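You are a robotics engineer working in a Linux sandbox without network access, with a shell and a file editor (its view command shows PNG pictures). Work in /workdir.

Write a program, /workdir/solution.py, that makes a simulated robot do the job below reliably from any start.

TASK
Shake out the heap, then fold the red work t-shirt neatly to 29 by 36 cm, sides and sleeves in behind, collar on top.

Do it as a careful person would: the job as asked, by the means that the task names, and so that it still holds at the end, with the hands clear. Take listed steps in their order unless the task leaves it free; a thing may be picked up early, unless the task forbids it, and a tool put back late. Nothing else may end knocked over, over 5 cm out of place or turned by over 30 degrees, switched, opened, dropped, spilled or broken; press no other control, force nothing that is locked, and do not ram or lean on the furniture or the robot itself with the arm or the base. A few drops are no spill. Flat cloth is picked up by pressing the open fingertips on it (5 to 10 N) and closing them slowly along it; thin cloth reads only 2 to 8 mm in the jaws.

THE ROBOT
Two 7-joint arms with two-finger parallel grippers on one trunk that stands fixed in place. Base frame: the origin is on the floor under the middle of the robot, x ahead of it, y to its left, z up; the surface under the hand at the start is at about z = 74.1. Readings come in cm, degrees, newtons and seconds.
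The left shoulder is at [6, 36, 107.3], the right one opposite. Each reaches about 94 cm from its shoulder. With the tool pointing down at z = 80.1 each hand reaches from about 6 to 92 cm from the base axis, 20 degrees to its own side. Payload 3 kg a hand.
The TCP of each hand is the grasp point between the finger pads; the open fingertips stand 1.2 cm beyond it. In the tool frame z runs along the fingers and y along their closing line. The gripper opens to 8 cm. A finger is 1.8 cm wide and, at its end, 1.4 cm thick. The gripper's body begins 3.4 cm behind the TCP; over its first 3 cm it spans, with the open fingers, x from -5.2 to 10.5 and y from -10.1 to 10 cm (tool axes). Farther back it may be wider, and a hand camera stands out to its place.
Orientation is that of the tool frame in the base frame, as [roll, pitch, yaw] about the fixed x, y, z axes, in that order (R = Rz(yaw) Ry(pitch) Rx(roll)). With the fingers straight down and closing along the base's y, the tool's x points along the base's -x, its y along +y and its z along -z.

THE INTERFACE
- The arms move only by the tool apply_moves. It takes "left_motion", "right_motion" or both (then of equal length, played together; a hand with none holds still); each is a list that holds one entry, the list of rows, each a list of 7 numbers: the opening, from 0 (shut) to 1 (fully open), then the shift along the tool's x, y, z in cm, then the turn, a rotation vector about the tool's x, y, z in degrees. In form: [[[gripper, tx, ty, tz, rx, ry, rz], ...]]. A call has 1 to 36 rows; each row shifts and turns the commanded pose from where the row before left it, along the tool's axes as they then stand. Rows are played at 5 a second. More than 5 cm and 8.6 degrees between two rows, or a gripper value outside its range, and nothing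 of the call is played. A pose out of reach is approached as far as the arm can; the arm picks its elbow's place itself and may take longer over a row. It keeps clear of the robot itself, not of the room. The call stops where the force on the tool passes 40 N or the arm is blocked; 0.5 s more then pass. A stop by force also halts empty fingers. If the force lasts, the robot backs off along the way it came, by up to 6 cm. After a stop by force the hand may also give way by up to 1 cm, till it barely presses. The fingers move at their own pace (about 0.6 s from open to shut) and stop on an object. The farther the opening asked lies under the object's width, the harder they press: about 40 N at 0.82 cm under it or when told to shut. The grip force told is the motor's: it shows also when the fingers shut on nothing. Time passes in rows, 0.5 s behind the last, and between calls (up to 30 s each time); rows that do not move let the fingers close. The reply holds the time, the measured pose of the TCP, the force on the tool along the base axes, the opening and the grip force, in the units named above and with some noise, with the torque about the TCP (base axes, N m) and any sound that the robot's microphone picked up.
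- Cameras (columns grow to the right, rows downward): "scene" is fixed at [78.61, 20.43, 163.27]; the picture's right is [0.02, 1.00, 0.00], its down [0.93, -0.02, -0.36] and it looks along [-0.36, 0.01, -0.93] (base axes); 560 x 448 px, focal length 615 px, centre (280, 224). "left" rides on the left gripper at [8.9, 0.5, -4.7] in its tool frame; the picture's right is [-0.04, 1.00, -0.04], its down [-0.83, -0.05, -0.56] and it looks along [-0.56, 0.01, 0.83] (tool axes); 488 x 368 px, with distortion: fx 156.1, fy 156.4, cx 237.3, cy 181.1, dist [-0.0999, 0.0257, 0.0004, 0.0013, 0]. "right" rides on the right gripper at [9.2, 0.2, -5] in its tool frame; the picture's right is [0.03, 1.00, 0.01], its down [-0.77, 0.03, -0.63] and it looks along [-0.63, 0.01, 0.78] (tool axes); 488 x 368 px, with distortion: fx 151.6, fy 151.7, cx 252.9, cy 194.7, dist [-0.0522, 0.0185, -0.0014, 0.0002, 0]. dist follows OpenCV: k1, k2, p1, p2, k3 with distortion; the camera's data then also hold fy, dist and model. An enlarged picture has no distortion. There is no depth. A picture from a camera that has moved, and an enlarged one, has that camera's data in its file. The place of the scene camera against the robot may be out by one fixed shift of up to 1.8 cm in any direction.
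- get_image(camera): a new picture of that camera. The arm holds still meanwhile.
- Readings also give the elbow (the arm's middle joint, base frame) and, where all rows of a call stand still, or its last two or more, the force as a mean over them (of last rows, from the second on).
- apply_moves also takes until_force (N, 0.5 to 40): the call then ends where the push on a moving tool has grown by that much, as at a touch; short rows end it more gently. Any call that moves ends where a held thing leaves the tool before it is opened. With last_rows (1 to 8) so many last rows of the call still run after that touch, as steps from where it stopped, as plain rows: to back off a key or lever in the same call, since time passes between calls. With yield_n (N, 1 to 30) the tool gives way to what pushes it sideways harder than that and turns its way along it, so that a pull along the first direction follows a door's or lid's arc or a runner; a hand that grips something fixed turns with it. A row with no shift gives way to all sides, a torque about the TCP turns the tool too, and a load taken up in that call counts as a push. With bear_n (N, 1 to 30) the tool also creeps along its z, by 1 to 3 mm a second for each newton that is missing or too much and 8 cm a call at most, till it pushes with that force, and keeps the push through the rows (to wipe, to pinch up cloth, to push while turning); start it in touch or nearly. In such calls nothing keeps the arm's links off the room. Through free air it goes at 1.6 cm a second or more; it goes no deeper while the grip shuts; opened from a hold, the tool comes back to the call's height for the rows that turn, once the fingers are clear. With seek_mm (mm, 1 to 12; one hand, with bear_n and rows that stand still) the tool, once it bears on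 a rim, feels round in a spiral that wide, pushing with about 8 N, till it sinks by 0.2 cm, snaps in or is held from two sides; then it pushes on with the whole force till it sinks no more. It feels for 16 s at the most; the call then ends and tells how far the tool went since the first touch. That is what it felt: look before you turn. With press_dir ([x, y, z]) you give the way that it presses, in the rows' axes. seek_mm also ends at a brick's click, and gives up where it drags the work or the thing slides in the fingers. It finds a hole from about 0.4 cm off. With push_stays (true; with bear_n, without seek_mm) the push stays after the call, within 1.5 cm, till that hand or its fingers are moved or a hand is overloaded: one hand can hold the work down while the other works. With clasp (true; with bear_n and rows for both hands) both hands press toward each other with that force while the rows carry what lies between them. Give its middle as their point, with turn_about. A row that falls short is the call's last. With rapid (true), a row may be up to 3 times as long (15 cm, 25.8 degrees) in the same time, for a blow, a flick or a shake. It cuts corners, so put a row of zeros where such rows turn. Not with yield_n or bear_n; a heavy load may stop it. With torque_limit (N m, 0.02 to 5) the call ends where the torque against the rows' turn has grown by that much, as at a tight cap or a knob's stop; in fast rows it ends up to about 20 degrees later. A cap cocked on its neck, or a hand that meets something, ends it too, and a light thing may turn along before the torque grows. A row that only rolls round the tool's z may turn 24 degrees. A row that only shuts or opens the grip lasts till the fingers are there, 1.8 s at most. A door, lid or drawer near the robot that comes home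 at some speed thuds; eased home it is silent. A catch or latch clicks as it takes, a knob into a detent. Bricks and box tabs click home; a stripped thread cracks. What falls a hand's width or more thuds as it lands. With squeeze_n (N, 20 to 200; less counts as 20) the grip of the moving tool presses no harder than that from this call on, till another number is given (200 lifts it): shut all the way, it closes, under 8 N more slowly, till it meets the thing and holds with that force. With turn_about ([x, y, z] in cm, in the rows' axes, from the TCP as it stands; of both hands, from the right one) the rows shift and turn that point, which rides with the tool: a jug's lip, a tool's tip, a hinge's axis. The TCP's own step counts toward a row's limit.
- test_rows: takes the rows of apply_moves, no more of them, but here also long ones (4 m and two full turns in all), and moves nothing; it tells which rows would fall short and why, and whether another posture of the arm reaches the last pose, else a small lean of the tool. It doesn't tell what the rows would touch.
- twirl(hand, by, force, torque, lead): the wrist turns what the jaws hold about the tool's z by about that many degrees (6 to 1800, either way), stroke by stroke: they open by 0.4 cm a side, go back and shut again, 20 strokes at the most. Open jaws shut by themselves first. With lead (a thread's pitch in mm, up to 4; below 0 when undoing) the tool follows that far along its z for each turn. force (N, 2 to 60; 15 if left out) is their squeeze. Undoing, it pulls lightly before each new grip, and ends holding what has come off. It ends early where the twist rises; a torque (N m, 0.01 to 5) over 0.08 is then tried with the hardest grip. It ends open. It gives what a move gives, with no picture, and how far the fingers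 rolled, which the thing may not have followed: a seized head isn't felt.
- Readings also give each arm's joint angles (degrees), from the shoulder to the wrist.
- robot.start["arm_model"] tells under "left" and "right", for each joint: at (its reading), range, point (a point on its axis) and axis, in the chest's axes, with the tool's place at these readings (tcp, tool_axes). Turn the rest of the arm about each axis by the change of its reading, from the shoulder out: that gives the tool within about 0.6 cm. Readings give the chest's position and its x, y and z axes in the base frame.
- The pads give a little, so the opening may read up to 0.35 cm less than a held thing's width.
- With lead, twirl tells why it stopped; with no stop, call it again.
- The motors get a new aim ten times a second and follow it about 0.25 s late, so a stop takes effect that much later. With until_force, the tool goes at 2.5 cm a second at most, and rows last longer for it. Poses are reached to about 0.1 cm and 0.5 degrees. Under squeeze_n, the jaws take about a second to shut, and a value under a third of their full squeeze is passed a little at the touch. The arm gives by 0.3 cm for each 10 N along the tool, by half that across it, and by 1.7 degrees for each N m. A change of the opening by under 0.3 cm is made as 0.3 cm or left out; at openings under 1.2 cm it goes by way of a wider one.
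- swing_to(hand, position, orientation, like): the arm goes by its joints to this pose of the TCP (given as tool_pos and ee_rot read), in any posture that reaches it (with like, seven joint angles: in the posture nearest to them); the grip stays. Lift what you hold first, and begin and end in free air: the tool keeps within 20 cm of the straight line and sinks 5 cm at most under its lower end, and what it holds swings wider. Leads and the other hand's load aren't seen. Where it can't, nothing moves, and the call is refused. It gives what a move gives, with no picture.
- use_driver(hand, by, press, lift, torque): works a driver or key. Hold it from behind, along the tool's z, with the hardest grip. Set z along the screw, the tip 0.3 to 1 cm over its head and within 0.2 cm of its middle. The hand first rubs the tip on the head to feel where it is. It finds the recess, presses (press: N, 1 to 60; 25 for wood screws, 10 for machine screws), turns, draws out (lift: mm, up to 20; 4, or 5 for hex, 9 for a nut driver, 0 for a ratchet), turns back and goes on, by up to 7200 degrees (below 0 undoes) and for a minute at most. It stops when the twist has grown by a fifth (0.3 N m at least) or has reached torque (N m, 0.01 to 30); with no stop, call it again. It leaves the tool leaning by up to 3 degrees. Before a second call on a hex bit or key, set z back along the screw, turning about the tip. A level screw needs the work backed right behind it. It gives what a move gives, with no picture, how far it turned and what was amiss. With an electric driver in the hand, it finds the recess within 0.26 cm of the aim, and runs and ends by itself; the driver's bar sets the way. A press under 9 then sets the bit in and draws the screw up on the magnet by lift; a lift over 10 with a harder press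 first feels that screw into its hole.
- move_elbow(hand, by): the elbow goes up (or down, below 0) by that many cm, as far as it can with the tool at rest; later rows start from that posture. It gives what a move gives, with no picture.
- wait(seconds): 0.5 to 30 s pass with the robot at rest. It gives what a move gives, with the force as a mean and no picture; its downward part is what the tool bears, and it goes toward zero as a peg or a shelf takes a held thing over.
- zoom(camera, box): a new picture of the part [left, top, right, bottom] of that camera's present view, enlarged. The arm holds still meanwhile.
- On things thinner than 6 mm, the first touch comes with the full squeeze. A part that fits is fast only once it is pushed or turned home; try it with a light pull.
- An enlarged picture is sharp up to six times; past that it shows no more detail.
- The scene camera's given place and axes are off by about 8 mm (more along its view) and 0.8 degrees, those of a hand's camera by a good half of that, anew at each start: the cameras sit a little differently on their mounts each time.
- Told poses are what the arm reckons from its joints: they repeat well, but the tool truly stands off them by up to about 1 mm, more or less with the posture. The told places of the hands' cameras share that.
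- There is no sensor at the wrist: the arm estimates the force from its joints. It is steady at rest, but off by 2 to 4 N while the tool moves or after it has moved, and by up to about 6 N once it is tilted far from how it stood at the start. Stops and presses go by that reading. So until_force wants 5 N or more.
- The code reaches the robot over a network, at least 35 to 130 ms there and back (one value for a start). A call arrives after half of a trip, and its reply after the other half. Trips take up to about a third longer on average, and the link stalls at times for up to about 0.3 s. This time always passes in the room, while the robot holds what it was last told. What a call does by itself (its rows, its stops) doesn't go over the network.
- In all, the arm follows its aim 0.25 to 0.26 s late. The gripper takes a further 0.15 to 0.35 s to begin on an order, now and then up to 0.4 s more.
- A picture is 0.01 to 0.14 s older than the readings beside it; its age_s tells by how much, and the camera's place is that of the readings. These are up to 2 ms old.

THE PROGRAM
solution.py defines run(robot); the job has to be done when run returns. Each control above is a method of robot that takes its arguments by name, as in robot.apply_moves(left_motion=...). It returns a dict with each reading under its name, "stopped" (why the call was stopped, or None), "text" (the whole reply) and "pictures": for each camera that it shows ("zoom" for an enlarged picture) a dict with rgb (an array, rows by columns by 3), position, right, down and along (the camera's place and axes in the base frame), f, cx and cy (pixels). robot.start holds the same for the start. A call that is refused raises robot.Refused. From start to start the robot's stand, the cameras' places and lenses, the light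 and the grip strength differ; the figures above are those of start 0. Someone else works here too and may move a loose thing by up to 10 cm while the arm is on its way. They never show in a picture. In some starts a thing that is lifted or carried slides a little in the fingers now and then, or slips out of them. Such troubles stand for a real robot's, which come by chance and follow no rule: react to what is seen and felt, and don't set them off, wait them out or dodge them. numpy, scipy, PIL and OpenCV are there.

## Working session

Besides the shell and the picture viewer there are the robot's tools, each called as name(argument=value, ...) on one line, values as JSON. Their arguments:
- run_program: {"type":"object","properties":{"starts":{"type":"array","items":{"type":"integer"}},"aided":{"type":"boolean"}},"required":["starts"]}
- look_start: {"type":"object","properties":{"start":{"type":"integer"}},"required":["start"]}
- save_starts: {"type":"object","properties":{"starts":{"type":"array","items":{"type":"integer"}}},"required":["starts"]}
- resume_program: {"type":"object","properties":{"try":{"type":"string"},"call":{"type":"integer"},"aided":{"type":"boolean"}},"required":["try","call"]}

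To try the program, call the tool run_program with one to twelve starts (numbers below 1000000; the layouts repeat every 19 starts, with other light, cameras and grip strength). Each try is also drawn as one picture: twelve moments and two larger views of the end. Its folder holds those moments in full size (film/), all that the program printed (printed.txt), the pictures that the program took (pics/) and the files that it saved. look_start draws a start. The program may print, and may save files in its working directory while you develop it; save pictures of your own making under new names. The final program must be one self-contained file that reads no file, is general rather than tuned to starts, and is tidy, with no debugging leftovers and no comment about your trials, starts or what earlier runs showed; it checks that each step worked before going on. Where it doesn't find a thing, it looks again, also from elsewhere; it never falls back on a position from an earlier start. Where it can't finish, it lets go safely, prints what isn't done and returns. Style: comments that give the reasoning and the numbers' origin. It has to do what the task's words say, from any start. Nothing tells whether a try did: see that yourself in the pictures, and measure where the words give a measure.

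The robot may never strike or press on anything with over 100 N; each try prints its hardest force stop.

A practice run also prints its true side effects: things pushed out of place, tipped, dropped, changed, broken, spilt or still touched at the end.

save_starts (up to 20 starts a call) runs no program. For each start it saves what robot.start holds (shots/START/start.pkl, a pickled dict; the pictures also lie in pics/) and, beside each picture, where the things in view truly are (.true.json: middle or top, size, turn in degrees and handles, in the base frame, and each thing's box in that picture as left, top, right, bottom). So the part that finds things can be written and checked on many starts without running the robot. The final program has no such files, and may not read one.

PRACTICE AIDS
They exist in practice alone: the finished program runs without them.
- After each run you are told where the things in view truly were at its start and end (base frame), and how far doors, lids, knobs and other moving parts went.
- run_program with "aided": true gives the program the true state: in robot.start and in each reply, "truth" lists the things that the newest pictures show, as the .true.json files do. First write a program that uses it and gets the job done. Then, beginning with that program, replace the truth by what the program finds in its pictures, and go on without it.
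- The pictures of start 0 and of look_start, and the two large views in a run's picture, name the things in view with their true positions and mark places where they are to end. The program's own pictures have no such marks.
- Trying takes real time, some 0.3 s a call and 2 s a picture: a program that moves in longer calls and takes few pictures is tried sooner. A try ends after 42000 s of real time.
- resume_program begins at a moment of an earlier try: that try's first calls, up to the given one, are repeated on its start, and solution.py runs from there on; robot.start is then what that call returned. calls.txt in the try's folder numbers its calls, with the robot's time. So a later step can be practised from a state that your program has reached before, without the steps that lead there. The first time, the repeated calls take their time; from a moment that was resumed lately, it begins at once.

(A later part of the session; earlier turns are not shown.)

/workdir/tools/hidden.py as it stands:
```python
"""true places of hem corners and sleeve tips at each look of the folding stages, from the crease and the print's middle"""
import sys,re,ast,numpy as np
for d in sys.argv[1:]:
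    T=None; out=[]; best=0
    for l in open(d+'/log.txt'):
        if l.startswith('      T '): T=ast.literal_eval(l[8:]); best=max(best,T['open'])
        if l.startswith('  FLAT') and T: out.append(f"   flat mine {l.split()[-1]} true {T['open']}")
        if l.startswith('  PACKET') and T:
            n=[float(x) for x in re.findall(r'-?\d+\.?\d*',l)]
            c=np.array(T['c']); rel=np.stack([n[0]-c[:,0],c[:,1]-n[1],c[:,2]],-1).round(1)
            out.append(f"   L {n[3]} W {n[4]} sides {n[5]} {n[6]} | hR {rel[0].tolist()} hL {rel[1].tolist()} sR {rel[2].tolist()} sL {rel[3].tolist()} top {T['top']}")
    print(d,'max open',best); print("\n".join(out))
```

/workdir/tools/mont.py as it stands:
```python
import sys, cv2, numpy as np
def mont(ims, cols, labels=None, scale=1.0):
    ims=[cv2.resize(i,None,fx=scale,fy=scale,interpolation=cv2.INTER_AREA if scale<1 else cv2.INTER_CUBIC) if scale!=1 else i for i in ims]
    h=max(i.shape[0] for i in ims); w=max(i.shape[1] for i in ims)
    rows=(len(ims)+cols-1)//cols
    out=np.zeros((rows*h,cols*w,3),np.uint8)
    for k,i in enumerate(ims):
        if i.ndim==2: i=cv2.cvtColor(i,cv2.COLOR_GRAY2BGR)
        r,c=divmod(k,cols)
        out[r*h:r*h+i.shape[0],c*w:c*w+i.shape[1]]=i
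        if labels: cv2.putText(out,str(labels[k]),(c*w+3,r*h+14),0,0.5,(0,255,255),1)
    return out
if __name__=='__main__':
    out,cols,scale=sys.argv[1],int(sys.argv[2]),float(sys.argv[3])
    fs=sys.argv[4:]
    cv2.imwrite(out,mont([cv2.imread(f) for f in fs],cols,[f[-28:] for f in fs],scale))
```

```bash
cd /workdir && sh tools/brief.sh runs/019_start* && python tools/hidden.py runs/019_start*; cat tools/brief.sh tools/alllooks.py
```

```text
== 019_start200: R69 St R74 St Sp F[64.8 41.2 8.2] 0.793 Sp Sp F[67.1 46.4 1.3] 0.919 half_fold P [179.4 35.7 52.4 27.5 23.3] fill 0.85 tuck 1 P [179.3 36. 37.9 14.2 23.5] fill 0.91 tuck -1 P [181.1 35.8 29.3 15.7 13.8] fill 0.93 
== 019_start201: R71 St Sp F[62.3 43.1 12.9] 0.752 Sp Sp F[67.5 43.9 2.5] 0.882 R73 St Sp F[64.6 43.4 2.9] 0.856 Sp Sp F[66. 46. 0.7] 0.887 half_fold P [178.7 33.8 51. 20.4 27.7] fill 0.88 tuck 1 P [178.8 33.4 42.7 15.8 26.3] fill 0.92 R62 St Sp F[62.1 62. 40.3] 0.774 R73 St R70 St R75 St 
== 019_start202: R67 St Sp F[67. 47.7 3.9] 0.949 half_fold P [180. 37.2 55.8 27.5 26.3] fill 0.86 tuck 1 P [182.3 36.9 40. 12.9 26. ] fill 0.89 tuck -1 P [181.6 37.5 29.9 13.9 16.5] fill 0.95 
== 019_start203: R44 R75 St R71 St R77 St Sp Sp F[67.8 45.4 2.6] 0.922 half_fold P [178.7 35.8 52.2 28.6 22.7] fill 0.86 tuck 1 AGAIN 0.34 AGAIN 0.32 P [180. 35.2 35.5 13.5 22. ] fill 0.93 tuck -1 P [180. 35.8 32.2 14.5 17.2] fill 0.89 R74 St R75 St R76 St Sp Sp F[67.2 46.4 3.3] 0.933 half_fold P [178.2 35.7 58.5 25.8 28.3] fill 0.82 tuck 1 P [177.5 35.5 44.8 14.1 28.6] fill 0.86 tuck -1 P [177.9 35.5 29.2 15.5 14.1] fill 0.95 
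== 019_start204: R39 R74 St R77 St Sp F[64.2 49. 6.4] 0.935 R76 St R76 St R78 St R74 St Sp Sp F[ 67.6 45.7 3.4] 0.92 half_fold P [180. 35.7 53.3 25.5 26.5] fill 0.87 tuck 1 P [180.8 35.7 40.6 13.7 25.9] fill 0.87 tuck -1 P [182.3 35.7 29.5 15.1 14.8] fill 0.94 
== 019_start205: R76 St Sp F[ 63.2 44.3 15. ] 0.826 Sp Sp F[ 67.3 47.1 2.6] 0.925 half_fold P [180. 34.8 53.4 24.8 26.7] fill 0.89 tuck 1 P [181.6 35. 40.4 13.9 26.7] fill 0.93 tuck -1 P [181.6 35.5 28. 14.9 13.4] fill 0.92 
== 019_start206: R67 St Sp F[63.5 41.8 6.5] 0.782 Sp Sp F[64.7 44.9 6.6] 0.843 R73 St Sp F[63.2 42.1 7.3] 0.797 Sp Sp F[65.2 44.8 0.6] 0.873 R76 St Sp F[ 63.8 46.5 3.8] 0.869 Sp Sp F[65.5 46.8 3.7] 0.885 half_fold P [180. 33.2 49.9 19.1 28.7] fill 0.91 R65 St R76 St Sp F[62.7 42.6 10.7] 0.773 Sp Sp 
== 019_start207: R42 R74 St R72 St R73 St R76 St Sp F[64.2 42.9 3.7] 0.831 Sp Sp F[65.1 44.1 3.1] 0.844 R70 St Sp Sp Sp F[63.4 45.1 1.6] 0.842 R70 St Sp F[60.1 46.4 2.6] 0.815 Sp Sp F[58.9 46. 4.5] 0.77 R70 St 
== 019_start208: R72 St Sp F[65.2 46.6 1.4] 0.887 half_fold P [178.8 36.9 60.8 26.1 29.9] fill 0.79 tuck 1 P [179.3 37.6 47.5 13.1 31.1] fill 0.78 tuck -1 P [180. 37.3 28.7 13.5 15.5] fill 0.94 
== 019_start209: R74 St Sp F[64. 48.5 13.2] 0.877 Sp Sp MISHAP the right hand holds no cloth R75 St R80 St Sp F[ 66.6 47.6 3.5] 0.936 half_fold P [178.8 35.6 54.4 27.2 25.8] fill 0.87 tuck 1 P [181. 35. 40.8 15.1 25.9] fill 0.93 tuck -1 P [178.3 35.1 29.5 16.4 13.5] fill 0.93 
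== 019_start210: R72 St Sp F[66.3 42.5 1.5] 0.862 Sp Sp F[ 67.3 47. 2.8] 0.934 half_fold P [180. 35.3 53.8 26.3 24.7] fill 0.86 tuck 1 P [182.3 35.3 38.8 15. 24. ] fill 0.94 tuck -1 P [182.9 35.5 29.2 16.5 13.1] fill 0.93 
== 019_start211: R71 St Sp F[61.8 56.1 32.9] 0.79 Sp Sp F[67. 46.6 1.5] 0.926 half_fold P [179.1 35.4 53.7 26.9 24.8] fill 0.86 tuck 1 AGAIN 0.3 P [180. 34.8 38.7 13.3 24.3] fill 0.9 tuck -1 AGAIN 0.39 MISHAP a hand fell short of its aim P [180. 34.8 38.1 14.5 22.5] fill 0.89 tuck -1 P [180.3 34.5 31.7 14.8 16.2] fill 0.9 RSLIPl4 R50 R75 St Sp F[63.1 43.1 9.5] 0.791 Sp Sp F[66.4 46.7 0.9] 0.902 half_fold P [180. 36. 54.8 27.2 25.7] fill 0.84 tuck 1 AGAIN 0.33 P [181.1 35.6 40.7 14.1 25.9] fill 0.88 tuck -1 P [182.3 36. 27.7 15.6 12.5] fill 0.92 
runs/019_start200 max open 0.87
   flat mine 0.793 true 0.76
   flat mine 0.919 true 0.87
   L 35.7 W 52.4 sides 27.5 23.3 | hR [28.5, -20.0, 0.2] hL [26.0, 18.9, 0.2] sR [22.7, 26.4, 0.1] sL [22.5, -18.5, 2.5] top 4.2
   L 36.0 W 37.9 sides 14.2 23.5 | hR [29.1, -21.1, 0.2] hL [29.3, 4.2, 0.2] sR [21.4, -2.9, 0.1] sL [22.8, -18.3, 2.5] top 4.3
   L 35.8 W 29.3 sides 15.7 13.8 | hR [27.4, 0.9, 0.2] hL [29.3, 5.0, 0.2] sR [21.4, -2.0, 0.1] sL [15.6, 5.1, 0.7] top 5.3
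runs/019_start201 max open 0.86
   flat mine 0.752 true 0.73
   flat mine 0.882 true 0.85
   flat mine 0.856 true 0.83
   flat mine 0.887 true 0.86
   L 33.8 W 51.0 sides 20.4 27.7 | hR [30.9, -23.4, 0.1] hL [29.5, 17.3, 1.5] sR [23.7, 18.0, 1.3] sL [23.8, -22.2, 1.8] top 4.1
   L 33.4 W 42.7 sides 15.8 26.3 | hR [30.8, -21.8, 0.1] hL [8.0, -2.0, 0.1] sR [20.7, 1.4, 0.1] sL [23.7, -20.8, 1.8] top 4.4
   flat mine 0.774 true 0.76
runs/019_start202 max open 0.89
   flat mine 0.949 true 0.88
   L 37.2 W 55.8 sides 27.5 26.3 | hR [31.2, -23.2, 0.1] hL [29.6, 21.2, 0.0] sR [21.0, 26.4, 0.0] sL [24.7, -20.6, 2.1] top 3.6
   L 36.9 W 40.0 sides 12.9 26.0 | hR [30.2, -24.1, 0.1] hL [30.0, 2.4, 0.9] sR [20.7, -7.2, 0.0] sL [23.8, -21.2, 2.1] top 3.3
   L 37.5 W 29.9 sides 13.9 16.5 | hR [29.4, -4.9, 0.1] hL [30.6, 3.8, 0.1] sR [21.2, -5.7, 0.0] sL [21.5, -0.7, 0.8] top 4.1
runs/019_start203 max open 0.9
   flat mine 0.922 true 0.87
   L 35.8 W 52.2 sides 28.6 22.7 | hR [28.5, -18.9, 0.4] hL [28.6, 23.5, 1.3] sR [22.7, 26.5, 0.2] sL [22.6, -18.1, 4.1] top 5.0
   L 35.2 W 35.5 sides 13.5 22.0 | hR [29.4, -21.9, 0.1] hL [30.2, 1.6, 0.1] sR [20.7, -5.2, 0.1] sL [22.9, -17.5, 3.4] top 4.4
   L 35.8 W 32.2 sides 14.5 17.2 | hR [29.9, -4.2, 0.4] hL [30.6, 2.8, 0.1] sR [21.3, -4.1, 0.1] sL [22.6, -16.2, 1.9] top 5.3
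   flat mine 0.933 true 0.89
   L 35.7 W 58.5 sides 25.8 28.3 | hR [31.7, -21.3, 0.2] hL [30.7, 23.2, 1.6] sR [25.0, 24.6, 0.8] sL [21.1, -27.1, 1.0] top 2.7
   L 35.5 W 44.8 sides 14.1 28.6 | hR [32.0, -21.3, 0.2] hL [30.4, 4.1, 0.1] sR [22.2, -3.2, 0.1] sL [21.3, -27.1, 0.9] top 3.3
   L 35.5 W 29.2 sides 15.5 14.1 | hR [31.1, -1.9, 0.4] hL [30.2, 5.8, 0.1] sR [22.3, -1.6, 0.1] sL [17.4, 4.8, 1.6] top 4.0
runs/019_start204 max open 0.89
   flat mine 0.935 true 0.89
   flat mine 0.92 true 0.88
   L 35.7 W 53.3 sides 25.5 26.5 | hR [31.8, -22.8, 0.1] hL [28.8, 22.2, 0.1] sR [17.2, 23.1, 0.1] sL [24.1, -22.2, 2.1] top 3.1
   L 35.7 W 40.6 sides 13.7 25.9 | hR [31.5, -21.9, 0.1] hL [29.9, 1.5, 0.1] sR [21.8, -4.1, 0.1] sL [24.0, -21.7, 2.1] top 4.2
   L 35.7 W 29.5 sides 15.1 14.8 | hR [30.8, -3.7, 0.1] hL [30.3, 3.1, 0.1] sR [22.5, -2.8, 0.1] sL [20.6, 1.0, 2.3] top 4.7
runs/019_start205 max open 0.88
   flat mine 0.826 true 0.77
   flat mine 0.925 true 0.87
   L 34.8 W 53.4 sides 24.8 26.7 | hR [30.8, -24.5, 0.1] hL [32.4, 19.5, 1.0] sR [23.6, 23.5, 0.0] sL [24.7, -23.3, 1.3] top 3.1
   L 35.0 W 40.4 sides 13.9 26.7 | hR [30.4, -25.1, 0.1] hL [30.5, 8.0, 0.1] sR [20.3, -3.9, 0.0] sL [24.5, -23.8, 1.2] top 3.5
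   L 35.5 W 28.0 sides 14.9 13.4 | hR [30.7, -0.6, 0.4] hL [30.8, 8.3, 0.1] sR [20.6, -3.3, 0.0] sL [18.5, 4.1, 0.4] top 3.9
runs/019_start206 max open 0.86
   flat mine 0.782 true 0.75
   flat mine 0.843 true 0.81
   flat mine 0.797 true 0.77
   flat mine 0.873 true 0.83
   flat mine 0.869 true 0.83
   flat mine 0.885 true 0.83
   L 33.2 W 49.9 sides 19.1 28.7 | hR [31.5, -23.5, 0.9] hL [30.7, 14.5, 1.6] sR [24.6, 13.9, 0.9] sL [22.1, -27.9, 2.6] top 4.7
   flat mine 0.773 true 0.74
runs/019_start207 max open 0.85
   flat mine 0.831 true 0.84
   flat mine 0.844 true 0.85
   flat mine 0.842 true 0.84
   flat mine 0.815 true 0.81
   flat mine 0.77 true 0.77
runs/019_start208 max open 0.86
   flat mine 0.887 true 0.86
   L 36.9 W 60.8 sides 26.1 29.9 | hR [28.5, -21.7, 0.2] hL [26.1, 21.0, 1.7] sR [22.0, 26.3, 0.1] sL [19.4, -30.5, -0.0] top 4.2
   L 37.6 W 47.5 sides 13.1 31.1 | hR [28.2, -22.1, 0.2] hL [28.5, 5.3, 0.7] sR [23.4, -5.0, 0.1] sL [19.7, -32.2, 0.7] top 3.5
   L 37.3 W 28.7 sides 13.5 15.5 | hR [28.5, -5.4, 0.6] hL [28.7, 5.0, 0.8] sR [23.3, -5.1, 0.1] sL [18.5, 2.0, 0.6] top 3.6
runs/019_start209 max open 0.91
   flat mine 0.877 true 0.81
   flat mine 0.936 true 0.85
   L 35.6 W 54.4 sides 27.2 25.8 | hR [31.9, -22.8, 0.2] hL [28.9, 23.9, 0.7] sR [23.9, 25.6, 0.1] sL [22.0, -22.8, 1.7] top 3.1
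   L 35.0 W 40.8 sides 15.1 25.9 | hR [31.4, -23.9, 0.2] hL [29.5, 5.8, 0.2] sR [21.9, -3.4, 0.1] sL [21.8, -23.4, 1.7] top 3.8
   L 35.1 W 29.5 sides 16.4 13.5 | hR [31.3, -0.8, 0.2] hL [28.9, 7.6, 0.1] sR [21.6, -1.2, 0.1] sL [17.2, 7.9, 1.0] top 4.1
runs/019_start210 max open 0.88
   flat mine 0.862 true 0.81
   flat mine 0.934 true 0.87
   L 35.3 W 53.8 sides 26.3 24.7 | hR [32.5, -22.7, 0.2] hL [30.2, 21.2, 1.2] sR [24.0, 25.8, 0.8] sL [20.7, -13.0, 2.1] top 4.1
   L 35.3 W 38.8 sides 15.0 24.0 | hR [31.9, -22.7, 0.2] hL [29.4, 5.0, 0.2] sR [20.7, -2.6, 0.1] sL [20.2, -12.9, 2.1] top 4.7
   L 35.5 W 29.2 sides 16.5 13.1 | hR [32.2, -2.9, 1.4] hL [29.5, 6.2, 0.2] sR [21.0, -1.3, 0.1] sL [17.5, 3.4, 0.6] top 5.5
runs/019_start211 max open 0.89
   flat mine 0.79 true 0.76
   flat mine 0.926 true 0.89
   L 35.4 W 53.7 sides 26.9 24.8 | hR [32.0, -19.9, 0.1] hL [29.0, 15.5, 0.1] sR [23.3, 24.9, 0.0] sL [24.5, -16.2, 1.2] top 2.9
   L 34.8 W 38.7 sides 13.3 24.3 | hR [31.5, -20.6, 0.1] hL [29.4, 4.6, 0.1] sR [22.1, -3.4, 0.0] sL [24.0, -16.2, 1.1] top 3.6
   L 34.8 W 38.1 sides 14.5 22.5 | hR [31.1, -18.8, 0.1] hL [29.4, 6.1, 0.1] sR [22.2, -1.9, 0.0] sL [23.8, -14.4, 0.9] top 3.0
   L 34.5 W 31.7 sides 14.8 16.2 | hR [30.2, -3.0, 0.1] hL [29.6, 6.4, 0.1] sR [22.5, -1.6, 0.0] sL [23.7, -15.3, 1.2] top 4.8
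   flat mine 0.791 true 0.77
   flat mine 0.902 true 0.87
   L 36.0 W 54.8 sides 27.2 25.7 | hR [29.2, -17.9, 0.1] hL [28.8, 15.4, 0.1] sR [23.2, 24.1, 0.0] sL [25.8, -20.7, 2.0] top 2.9
   L 35.6 W 40.7 sides 14.1 25.9 | hR [28.8, -19.2, 0.1] hL [29.3, 5.9, 0.1] sR [21.6, -2.4, 0.1] sL [25.5, -21.3, 1.7] top 3.7
   L 36.0 W 27.7 sides 15.6 12.5 | hR [13.2, 4.0, 0.5] hL [28.3, 7.5, 0.1] sR [22.6, -0.4, 0.3] sL [20.6, 3.1, 1.3] top 5.0
for d in "$@"; do echo -n "== ${d#runs/}: "; grep -E "FLAT|PACKET|MISHAP|^ACT|INJECT|AGAIN|HANG|REFUSED|ONFINGERS [a-z]+ [1-9]" $d/log.txt | sed -E 's/ACT //; s/HANG \[.*\] L ([0-9]+).*/\1/; s/MISHAP practice slip//; s/MISHAP stopped in row ([0-9]+) \((.).*held thing.*/SLIP\2\1/; s/PACKET \[[^]]*\]/P/; s/FLAT \[ *[-0-9.]+ +[-0-9.]+ /F[/' | tr '\n' ' ' | sed -E 's/  */ /g; s/rope /R/g; s/stretch/St/g; s/spread/Sp/g'; echo; done
"""usage: alllooks.py cols scale dirs... : every full look, labelled with the step that followed"""
import sys,glob,cv2,numpy as np,re
sys.path.insert(0,'/workdir/tools')
from mont import mont
ims=[];labs=[]
for d in sys.argv[3:]:
    d,*rng=d.split(':'); L=open(d+'/log.txt').read()
    for f in sorted(glob.glob(d+'/v*.jpg'))[1:]:
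        i=cv2.imread(f); n=f.split('/')[-1][:-4]
        if i.shape[1]<500 or (rng and not int(rng[0])<=int(n[1:3])<=int(rng[1])): continue
        m=re.search(r'^ACT (.*)',L[L.index('VIEW '+n):],re.M)
        ims.append(i[-330:-10,110:540]); labs.append(d.split('start')[-1]+' '+n[:3]+' >'+(m[1] if m else ''))
cv2.imwrite('/workdir/view/a.png',mont(ims,int(sys.argv[1]),labs,float(sys.argv[2])))
```

```bash
cd /workdir && python tools/alllooks.py 5 0.9 runs/019_start207
```

```text
(no output)
```

View /workdir/view/a.png

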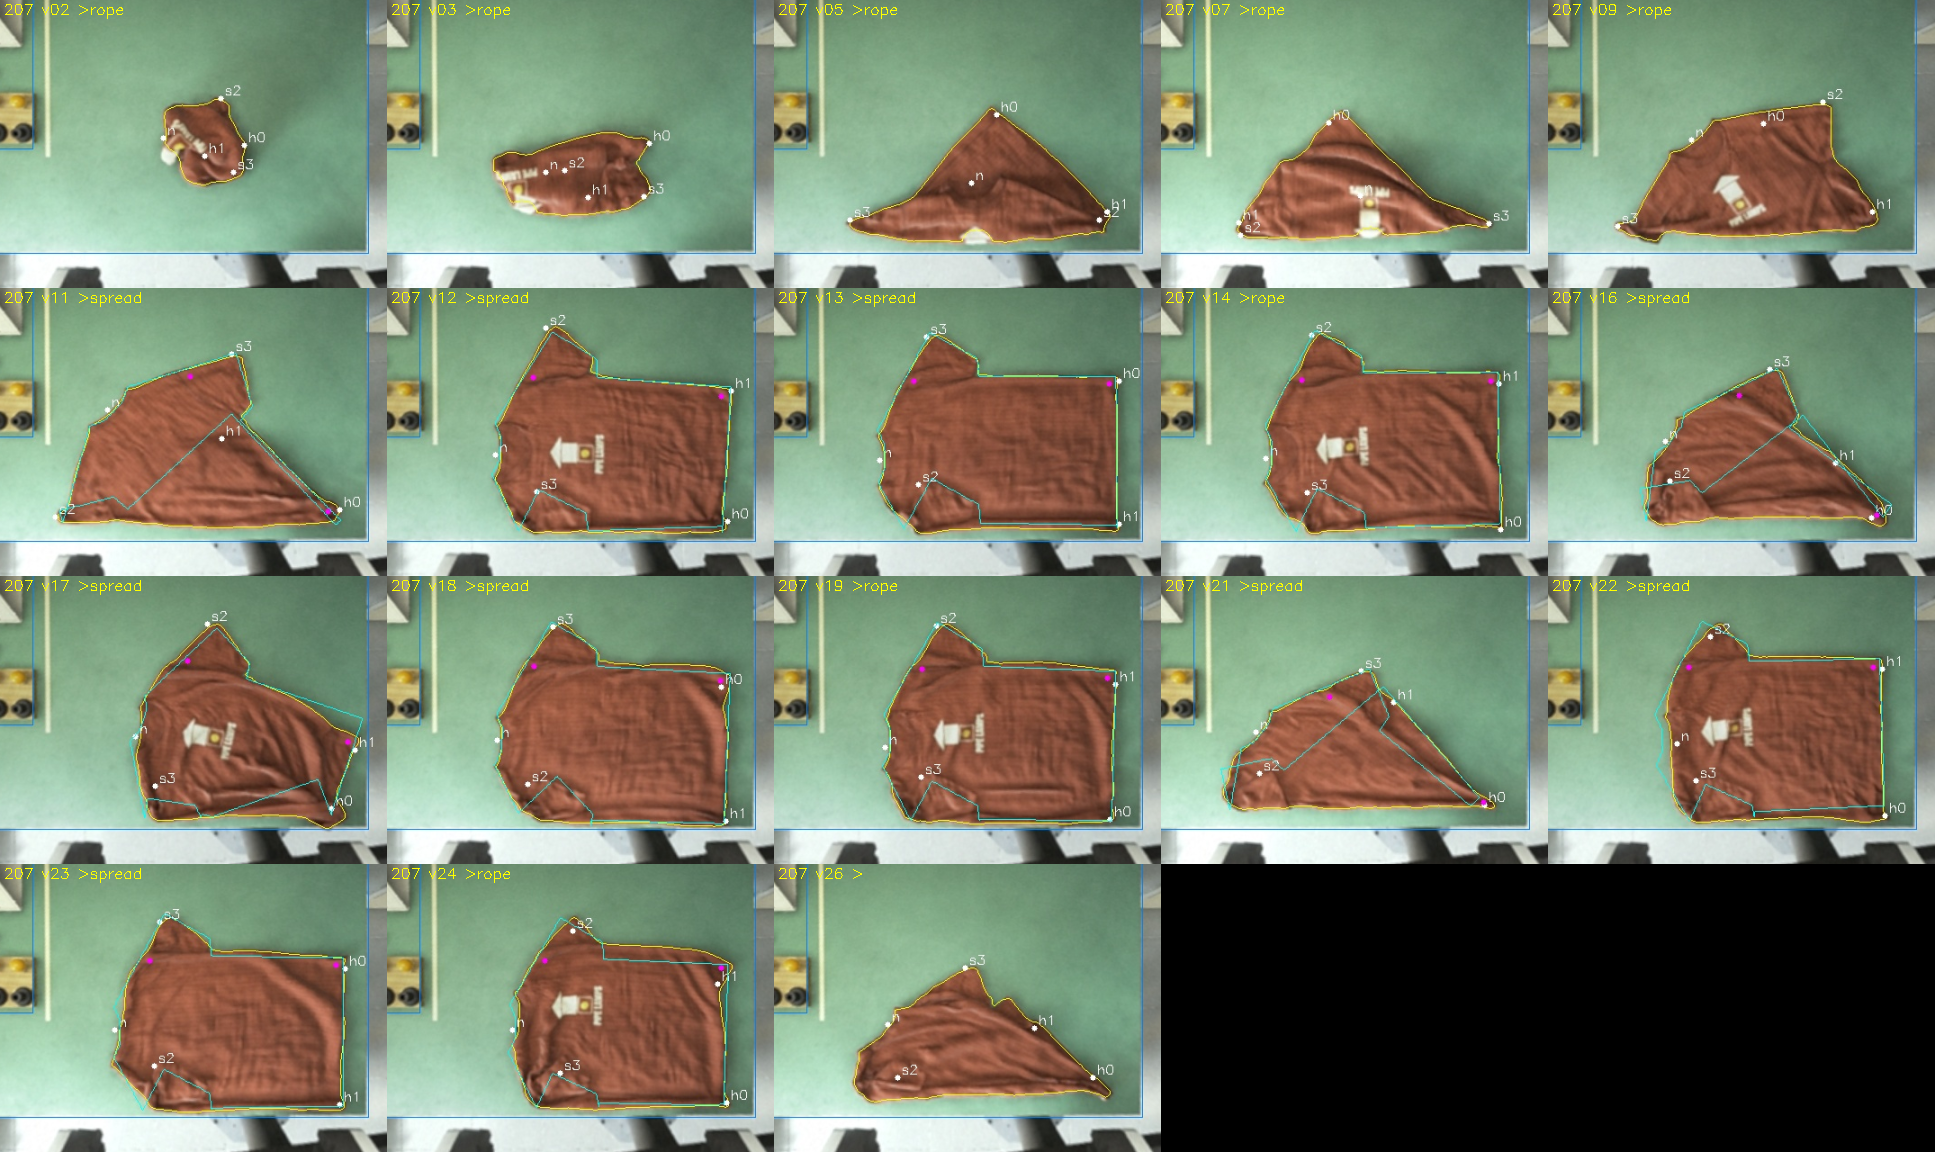

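```bash
cd /workdir && python tools/alllooks.py 6 0.75 runs/019_start206 runs/019_start201:0:17
```

```text
(no output)
```

View /workdir/view/a.png

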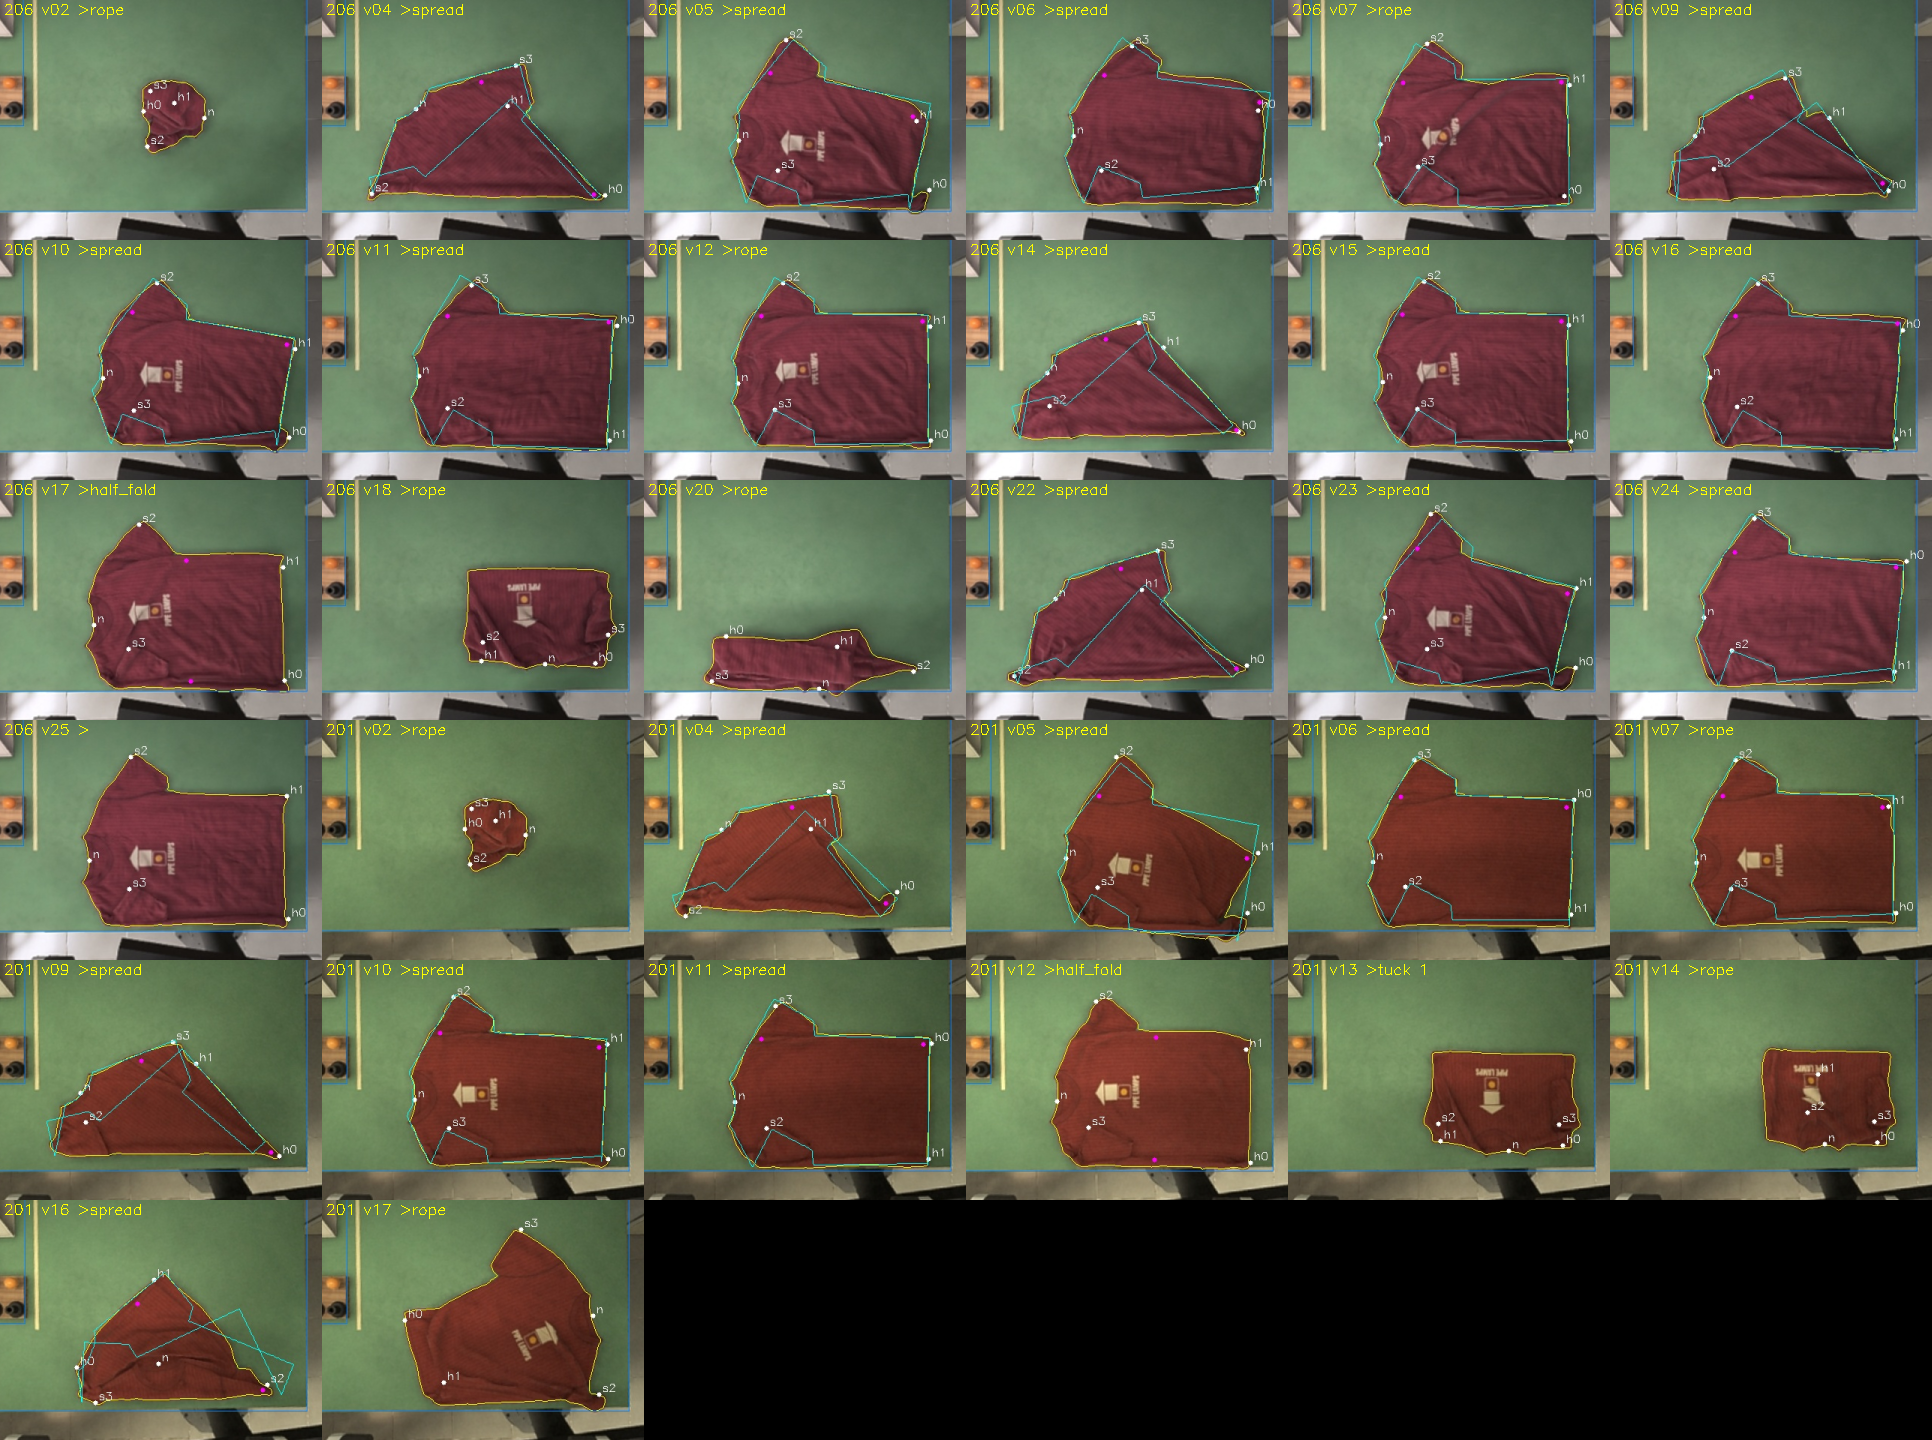

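```bash
cd /workdir && cat tools/big.py; d=runs/019_start207; python tools/big.py 3 1.5 $d/v13*.pkl $d/v14*.pkl $d/v19*.pkl $d/v22*.pkl $d/v23*.pkl $d/v24*.pkl; sed -n '/VIEW v22/,/VIEW v23/p' $d/log.txt | cut -c1-260
```

```text
import sys; sys.path.insert(0,'/workdir/tools')
from offline import *
g=load_src('src/a_core.py','src/b_eyes.py')
ims=[];labs=[]
for f in sys.argv[3:]:
    v=load_view(g,f); im=canvas(v,boost=sys.argv[2].endswith('b')); draw_truth(v,im)
    ims.append(im[-310:-30,130:540]); labs.append(f"{f.split('/')[-2]} {f.split('/')[-1][:-4]}")
cv2.imwrite('/workdir/view/a.png',mont(ims,int(sys.argv[1]),labs,float(sys.argv[2].rstrip('b'))))
  VIEW v22_c334 area 2739 pale 78.6
  FLAT [ 9.3 90.8 60.1 46.4  2.6] 0.815
  FIT [26.9  9.5 92.   0.9  5.8  3.2] size 0.907 misfit 0.79
ACT spread
[335] swing_to step/spread/pinch/swing [] {'hand': 'right'} t=789.5 real=8269 
      r [45.0, 12.0, 21.9] F [-1.3, -0.2, -0.1] gap 8.01 q [16, 32, 0, 87, 0, 59, -65]
[336] swing_to step/spread/pinch/swing [] {'hand': 'left'} t=796.3 real=8274 
      l [43.2, 63.0, 22.0] F [0.2, 0.2, 1.4] gap 8.01 q [4, 36, -4, 81, 2, 61, 81]
[337] apply_moves spread/pinch/gather/play [3, 3] {} t=797.6 real=8274 
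      l [45.0, 63.3, 10.2] F [0.4, -1.6, -0.4] gap 5.01 q [3, 49, -3, 77, 3, 53, 81]
      r [45.0, 12.0, 10.2] F [1.2, 3.5, -1.3] gap 5.01 q [15, 42, 1, 90, -1, 47, -65]
[338] apply_moves step/spread/pinch/gather/play [2, 2] {} t=798.7 real=8283 
      l [45.0, 63.3, 2.1] F [0.6, -1.3, 1.3] gap 5.01 q [3, 57, -3, 74, 4, 47, 81]
      r [45.0, 12.0, 2.1] F [-0.2, 2.5, 0.2] gap 5.01 q [15, 50, 1, 88, -1, 40, -65]
      T {'c': [[3.7, 8.7, 0.5], [44.3, 9.5, 0.1], [53.4, 57.2, 0.0], [13.4, 61.1, 1.3]], 'neck': [23.7, 66.3, 0.1], 'open': 0.81, 'k': [[3.4, 65.3, 1.0], [1.6, 7.9, 0.9], [48.0, 9.7, 0.5], [54.2, 59.7, 1.0]], 'top': 4.0}
[339] apply_moves step/spread/pinch/gather/play [3, 3] {'until_force': 9} t=799.8 real=8298 
      l [45.1, 63.2, 1.5] F [-3.1, 0.3, 5.6] gap 5.01 q [3, 58, -3, 74, 4, 47, 81]
      r [45.0, 12.0, 1.4] F [-1.0, 1.4, 3.0] gap 5.01 q [15, 51, 1, 87, -1, 40, -65]
      T {'c': [[3.7, 8.7, 0.5], [44.3, 9.5, 0.1], [53.4, 57.2, 0.0], [13.4, 61.1, 1.4]], 'neck': [23.7, 66.3, 0.1], 'open': 0.81, 'k': [[3.4, 65.3, 1.0], [1.6, 7.9, 0.9], [48.1, 9.7, 0.1], [50.9, 63.2, 0.4]], 'top': 4.0}
[340] apply_moves step/spread/pinch/gather/play [3, 3] {} t=803.8 real=8351 
      l [45.1, 63.3, 1.5] F [1.2, -1.4, 5.3] gap 0.42 q [3, 58, -3, 74, 4, 47, 81]
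      r [45.0, 12.0, 1.4] F [-1.3, 1.1, 2.3] gap 0.36 q [15, 51, 1, 87, -1, 40, -65]
      T {'c': [[5.2, 7.6, 0.6], [45.1, 10.7, 0.1], [52.8, 57.7, 0.0], [14.9, 61.1, 1.4]], 'neck': [25.6, 66.4, 0.1], 'open': 0.8, 'k': [[5.8, 66.3, 1.3], [2.2, 6.5, 1.1], [46.7, 9.9, 0.0], [54.5, 59.8, 1.3]], 'top': 3.9}
[341] apply_moves step/spread/hang/play [13, 13] {'rapid': True} t=807.0 real=8386 
      l [22.0, 66.6, 70.1] F [0.1, -0.7, 0.6] gap 0.42 q [-10, -23, 3, 103, 2, 57, -1]
      r [22.0, 17.4, 70.0] F [-1.4, 1.9, -3.1] gap 0.36 q [32, -21, 0, 101, 0, 57, 0]
      T {'c': [[18.7, 13.9, 30.2], [21.8, 17.3, 68.0], [27.1, 67.1, 59.9], [15.7, 63.0, 17.9]], 'neck': [29.4, 71.7, 50.0], 'open': 0.13, 'k': [[18.7, 13.1, 27.9], [20.6, 12.6, 27.8], [30.6, 72.8, 43.2], [19.7, 68.5, 31.7]], 'top': 71.9}
[342] apply_moves step/spread/hang/play [13, 13] {'until_force': 6} t=808.9 real=8403 STOP stopped in row 7 (left hand): the force on the tool changed by as much as was asked; the commanded pose now lies on the row's line, as far along as the tool got
      l [22.0, 68.7, 70.1] F [-0.8, -3.6, -1.4] gap 0.45 q [-10, -22, 1, 103, 3, 57, -4]
      r [22.0, 15.3, 69.9] F [-1.1, 5.9, -1.5] gap 0.36 q [31, -23, -1, 104, 0, 57, -1]
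      T {'c': [[20.8, 12.9, 30.0], [21.8, 15.2, 67.9], [25.4, 67.2, 59.1], [19.3, 63.5, 17.5]], 'neck': [30.9, 72.2, 50.1], 'open': 0.11, 'k': [[20.9, 12.2, 27.6], [22.9, 12.0, 27.5], [32.8, 71.1, 43.7], [27.4, 74.5, 58.0]], 'top': 71.9}
  TAUT 49.3 53.4
[343] apply_moves step/spread/hang/play [9, 9] {'rapid': True} t=811.5 real=8427 
      l [22.0, 68.1, 69.9] F [-0.5, -2.6, -0.2] gap 0.42 q [-10, -23, 2, 104, 1, 57, -1]
      r [21.9, 15.9, 70.2] F [-3.1, 3.9, -2.1] gap 0.36 q [31, -22, 0, 102, 0, 57, 0]
      T {'c': [[20.2, 12.8, 30.1], [21.7, 15.9, 68.2], [25.5, 66.9, 58.7], [18.8, 63.2, 17.3]], 'neck': [30.6, 71.9, 49.8], 'open': 0.11, 'k': [[20.4, 12.2, 27.6], [22.2, 11.9, 27.8], [32.6, 71.4, 43.3], [27.3, 74.0, 57.8]], 'top': 71.7}
    LAY [57.  60.9 65.  87. ] [62.  9. 65. 82.]
    LAY [58.5 60.9 59.5 89. ] [60.5  9.  59.5 64. ]
    LAY [58.5 60.9 52.  71. ] [58.5  9.  52.  46. ]
    LAY [50.2 60.9 44.1 53. ] [50.2  9.  44.1 28. ]
    LAY [41.8 60.9 36.3 35. ] [41.8  9.  36.3 10. ]
    LAY [33.5 60.9 28.5 17. ] [33.5  9.  28.5  0.5]
    LAY [25.2 60.9 20.7  0. ] [25.2  9.  20.7  0. ]
    LAY [16.8 60.9 12.8  0. ] [16.8  9.  12.8  0. ]
    LAY [ 8.5 60.9  5.   0. ] [8.5 9.  5.  0. ]
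    LAY [ 4.5 60.9  2.2  0. ] [4.5 9.  2.2 0. ]
[344] apply_moves step/spread/fling/play [15, 15] {'rapid': True} t=815.4 real=8469 
      l [4.5, 61.4, 2.1] F [1.7, -2.1, 2.7] gap 0.42 q [-6, 14, 0, 164, -13, 0, 9]
      r [4.3, 9.1, 2.5] F [1.1, 2.2, 1.8] gap 0.33 q [40, 14, 0, 163, 5, 2, -3]
      T {'c': [[41.1, 6.3, 0.1], [3.2, 8.1, 1.0], [14.1, 60.0, 0.4], [54.3, 57.9, 0.5]], 'neck': [24.2, 70.4, 1.1], 'open': 0.78, 'k': [[2.5, 8.0, 1.6], [44.9, 5.6, 0.1], [56.4, 56.0, 0.5], [13.7, 72.4, 1.0]], 'top': 3.5}
[345] apply_moves step/spread/fling/release/play [1, 1] {} t=816.5 real=8480 
      l [4.5, 61.5, 2.1] F [0.5, -0.9, 1.4] gap 3.51 q [-6, 15, 0, 164, -13, 0, 9]
      r [4.3, 9.0, 2.4] F [0.1, 1.0, -1.2] gap 3.54 q [40, 15, 0, 163, 5, 1, -3]
      T {'c': [[41.1, 6.3, 0.1], [3.0, 8.4, 1.1], [14.1, 59.4, 0.5], [54.1, 57.9, 0.5]], 'neck': [24.0, 70.3, 1.0], 'open': 0.8, 'k': [[1.7, 8.8, 1.2], [44.9, 5.6, 0.1], [56.3, 56.0, 0.5], [13.5, 72.2, 1.0]], 'top': 3.5}
[346] apply_moves step/spread/fling/release/play [5, 5] {'rapid': True} t=818.1 real=8491 
      l [10.9, 63.2, 17.9] F [0.5, -0.4, -0.5] gap 8.01 q [-14, -10, 11, 155, 2, 35, -3]
      r [7.8, 13.2, 18.1] F [-0.3, 2.8, -1.5] gap 7.98 q [42, -10, -2, 155, 0, 35, 0]
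      T {'c': [[41.1, 6.3, 0.1], [3.3, 8.0, 1.1], [14.2, 59.4, 0.5], [54.1, 57.9, 0.5]], 'neck': [24.1, 70.3, 1.0], 'open': 0.81, 'k': [[1.8, 7.3, 1.6], [44.9, 5.6, 0.1], [56.3, 56.0, 0.5], [13.6, 72.3, 1.0]], 'top': 4.1}
[347] swing_to step/look/shed/swing [] {'hand': 'left'} t=820.1 real=8494 
      l [26.0, 61.9, 58.0] F [-0.6, -2.3, -0.3] gap 8.01 q [-2, -17, 1, 110, 5, 57, -10]
[348] zoom look/shed/cloth_on/red_in_air [] {'camera': 'left', 'box': [38, 217, 395, 349]} t=820.1 real=8495 
  ONFINGERS left 0.0
[349] swing_to step/look/shed/swing [] {'hand': 'right'} t=822.4 real=8496 
      r [22.0, 22.0, 58.0] F [0.1, 1.1, -0.8] gap 7.98 q [22, -11, 17, 100, -19, 69, 51]
[350] zoom look/shed/cloth_on/red_in_air [] {'camera': 'right', 'box': [96, 234, 370, 329]} t=822.4 real=8496 
  ONFINGERS right 0.0
[351] swing_to step/look/lookouts/park/swing [] {'hand': 'right'} t=827.5 real=8499 
      r [16.8, -27.9, 37.4] F [-1.9, 2.2, -0.4] gap 7.98 q [-7, -14, -39, 132, 39, 98, -131]
[352] swing_to step/look/lookouts/swing [] {'hand': 'left'} t=832.0 real=8502 
      l [31.0, 48.0, 64.9] F [-0.3, 0.1, 0.9] gap 8.01 q [14, 0, 0, 77, -2, 80, -172]
[353] zoom step/look/top_view [] {'camera': 'left', 'box': [0, 0, 428, 270]} t=832.0 real=8502 
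  VIEW v23_c353 area 2740 pale 0.0
```

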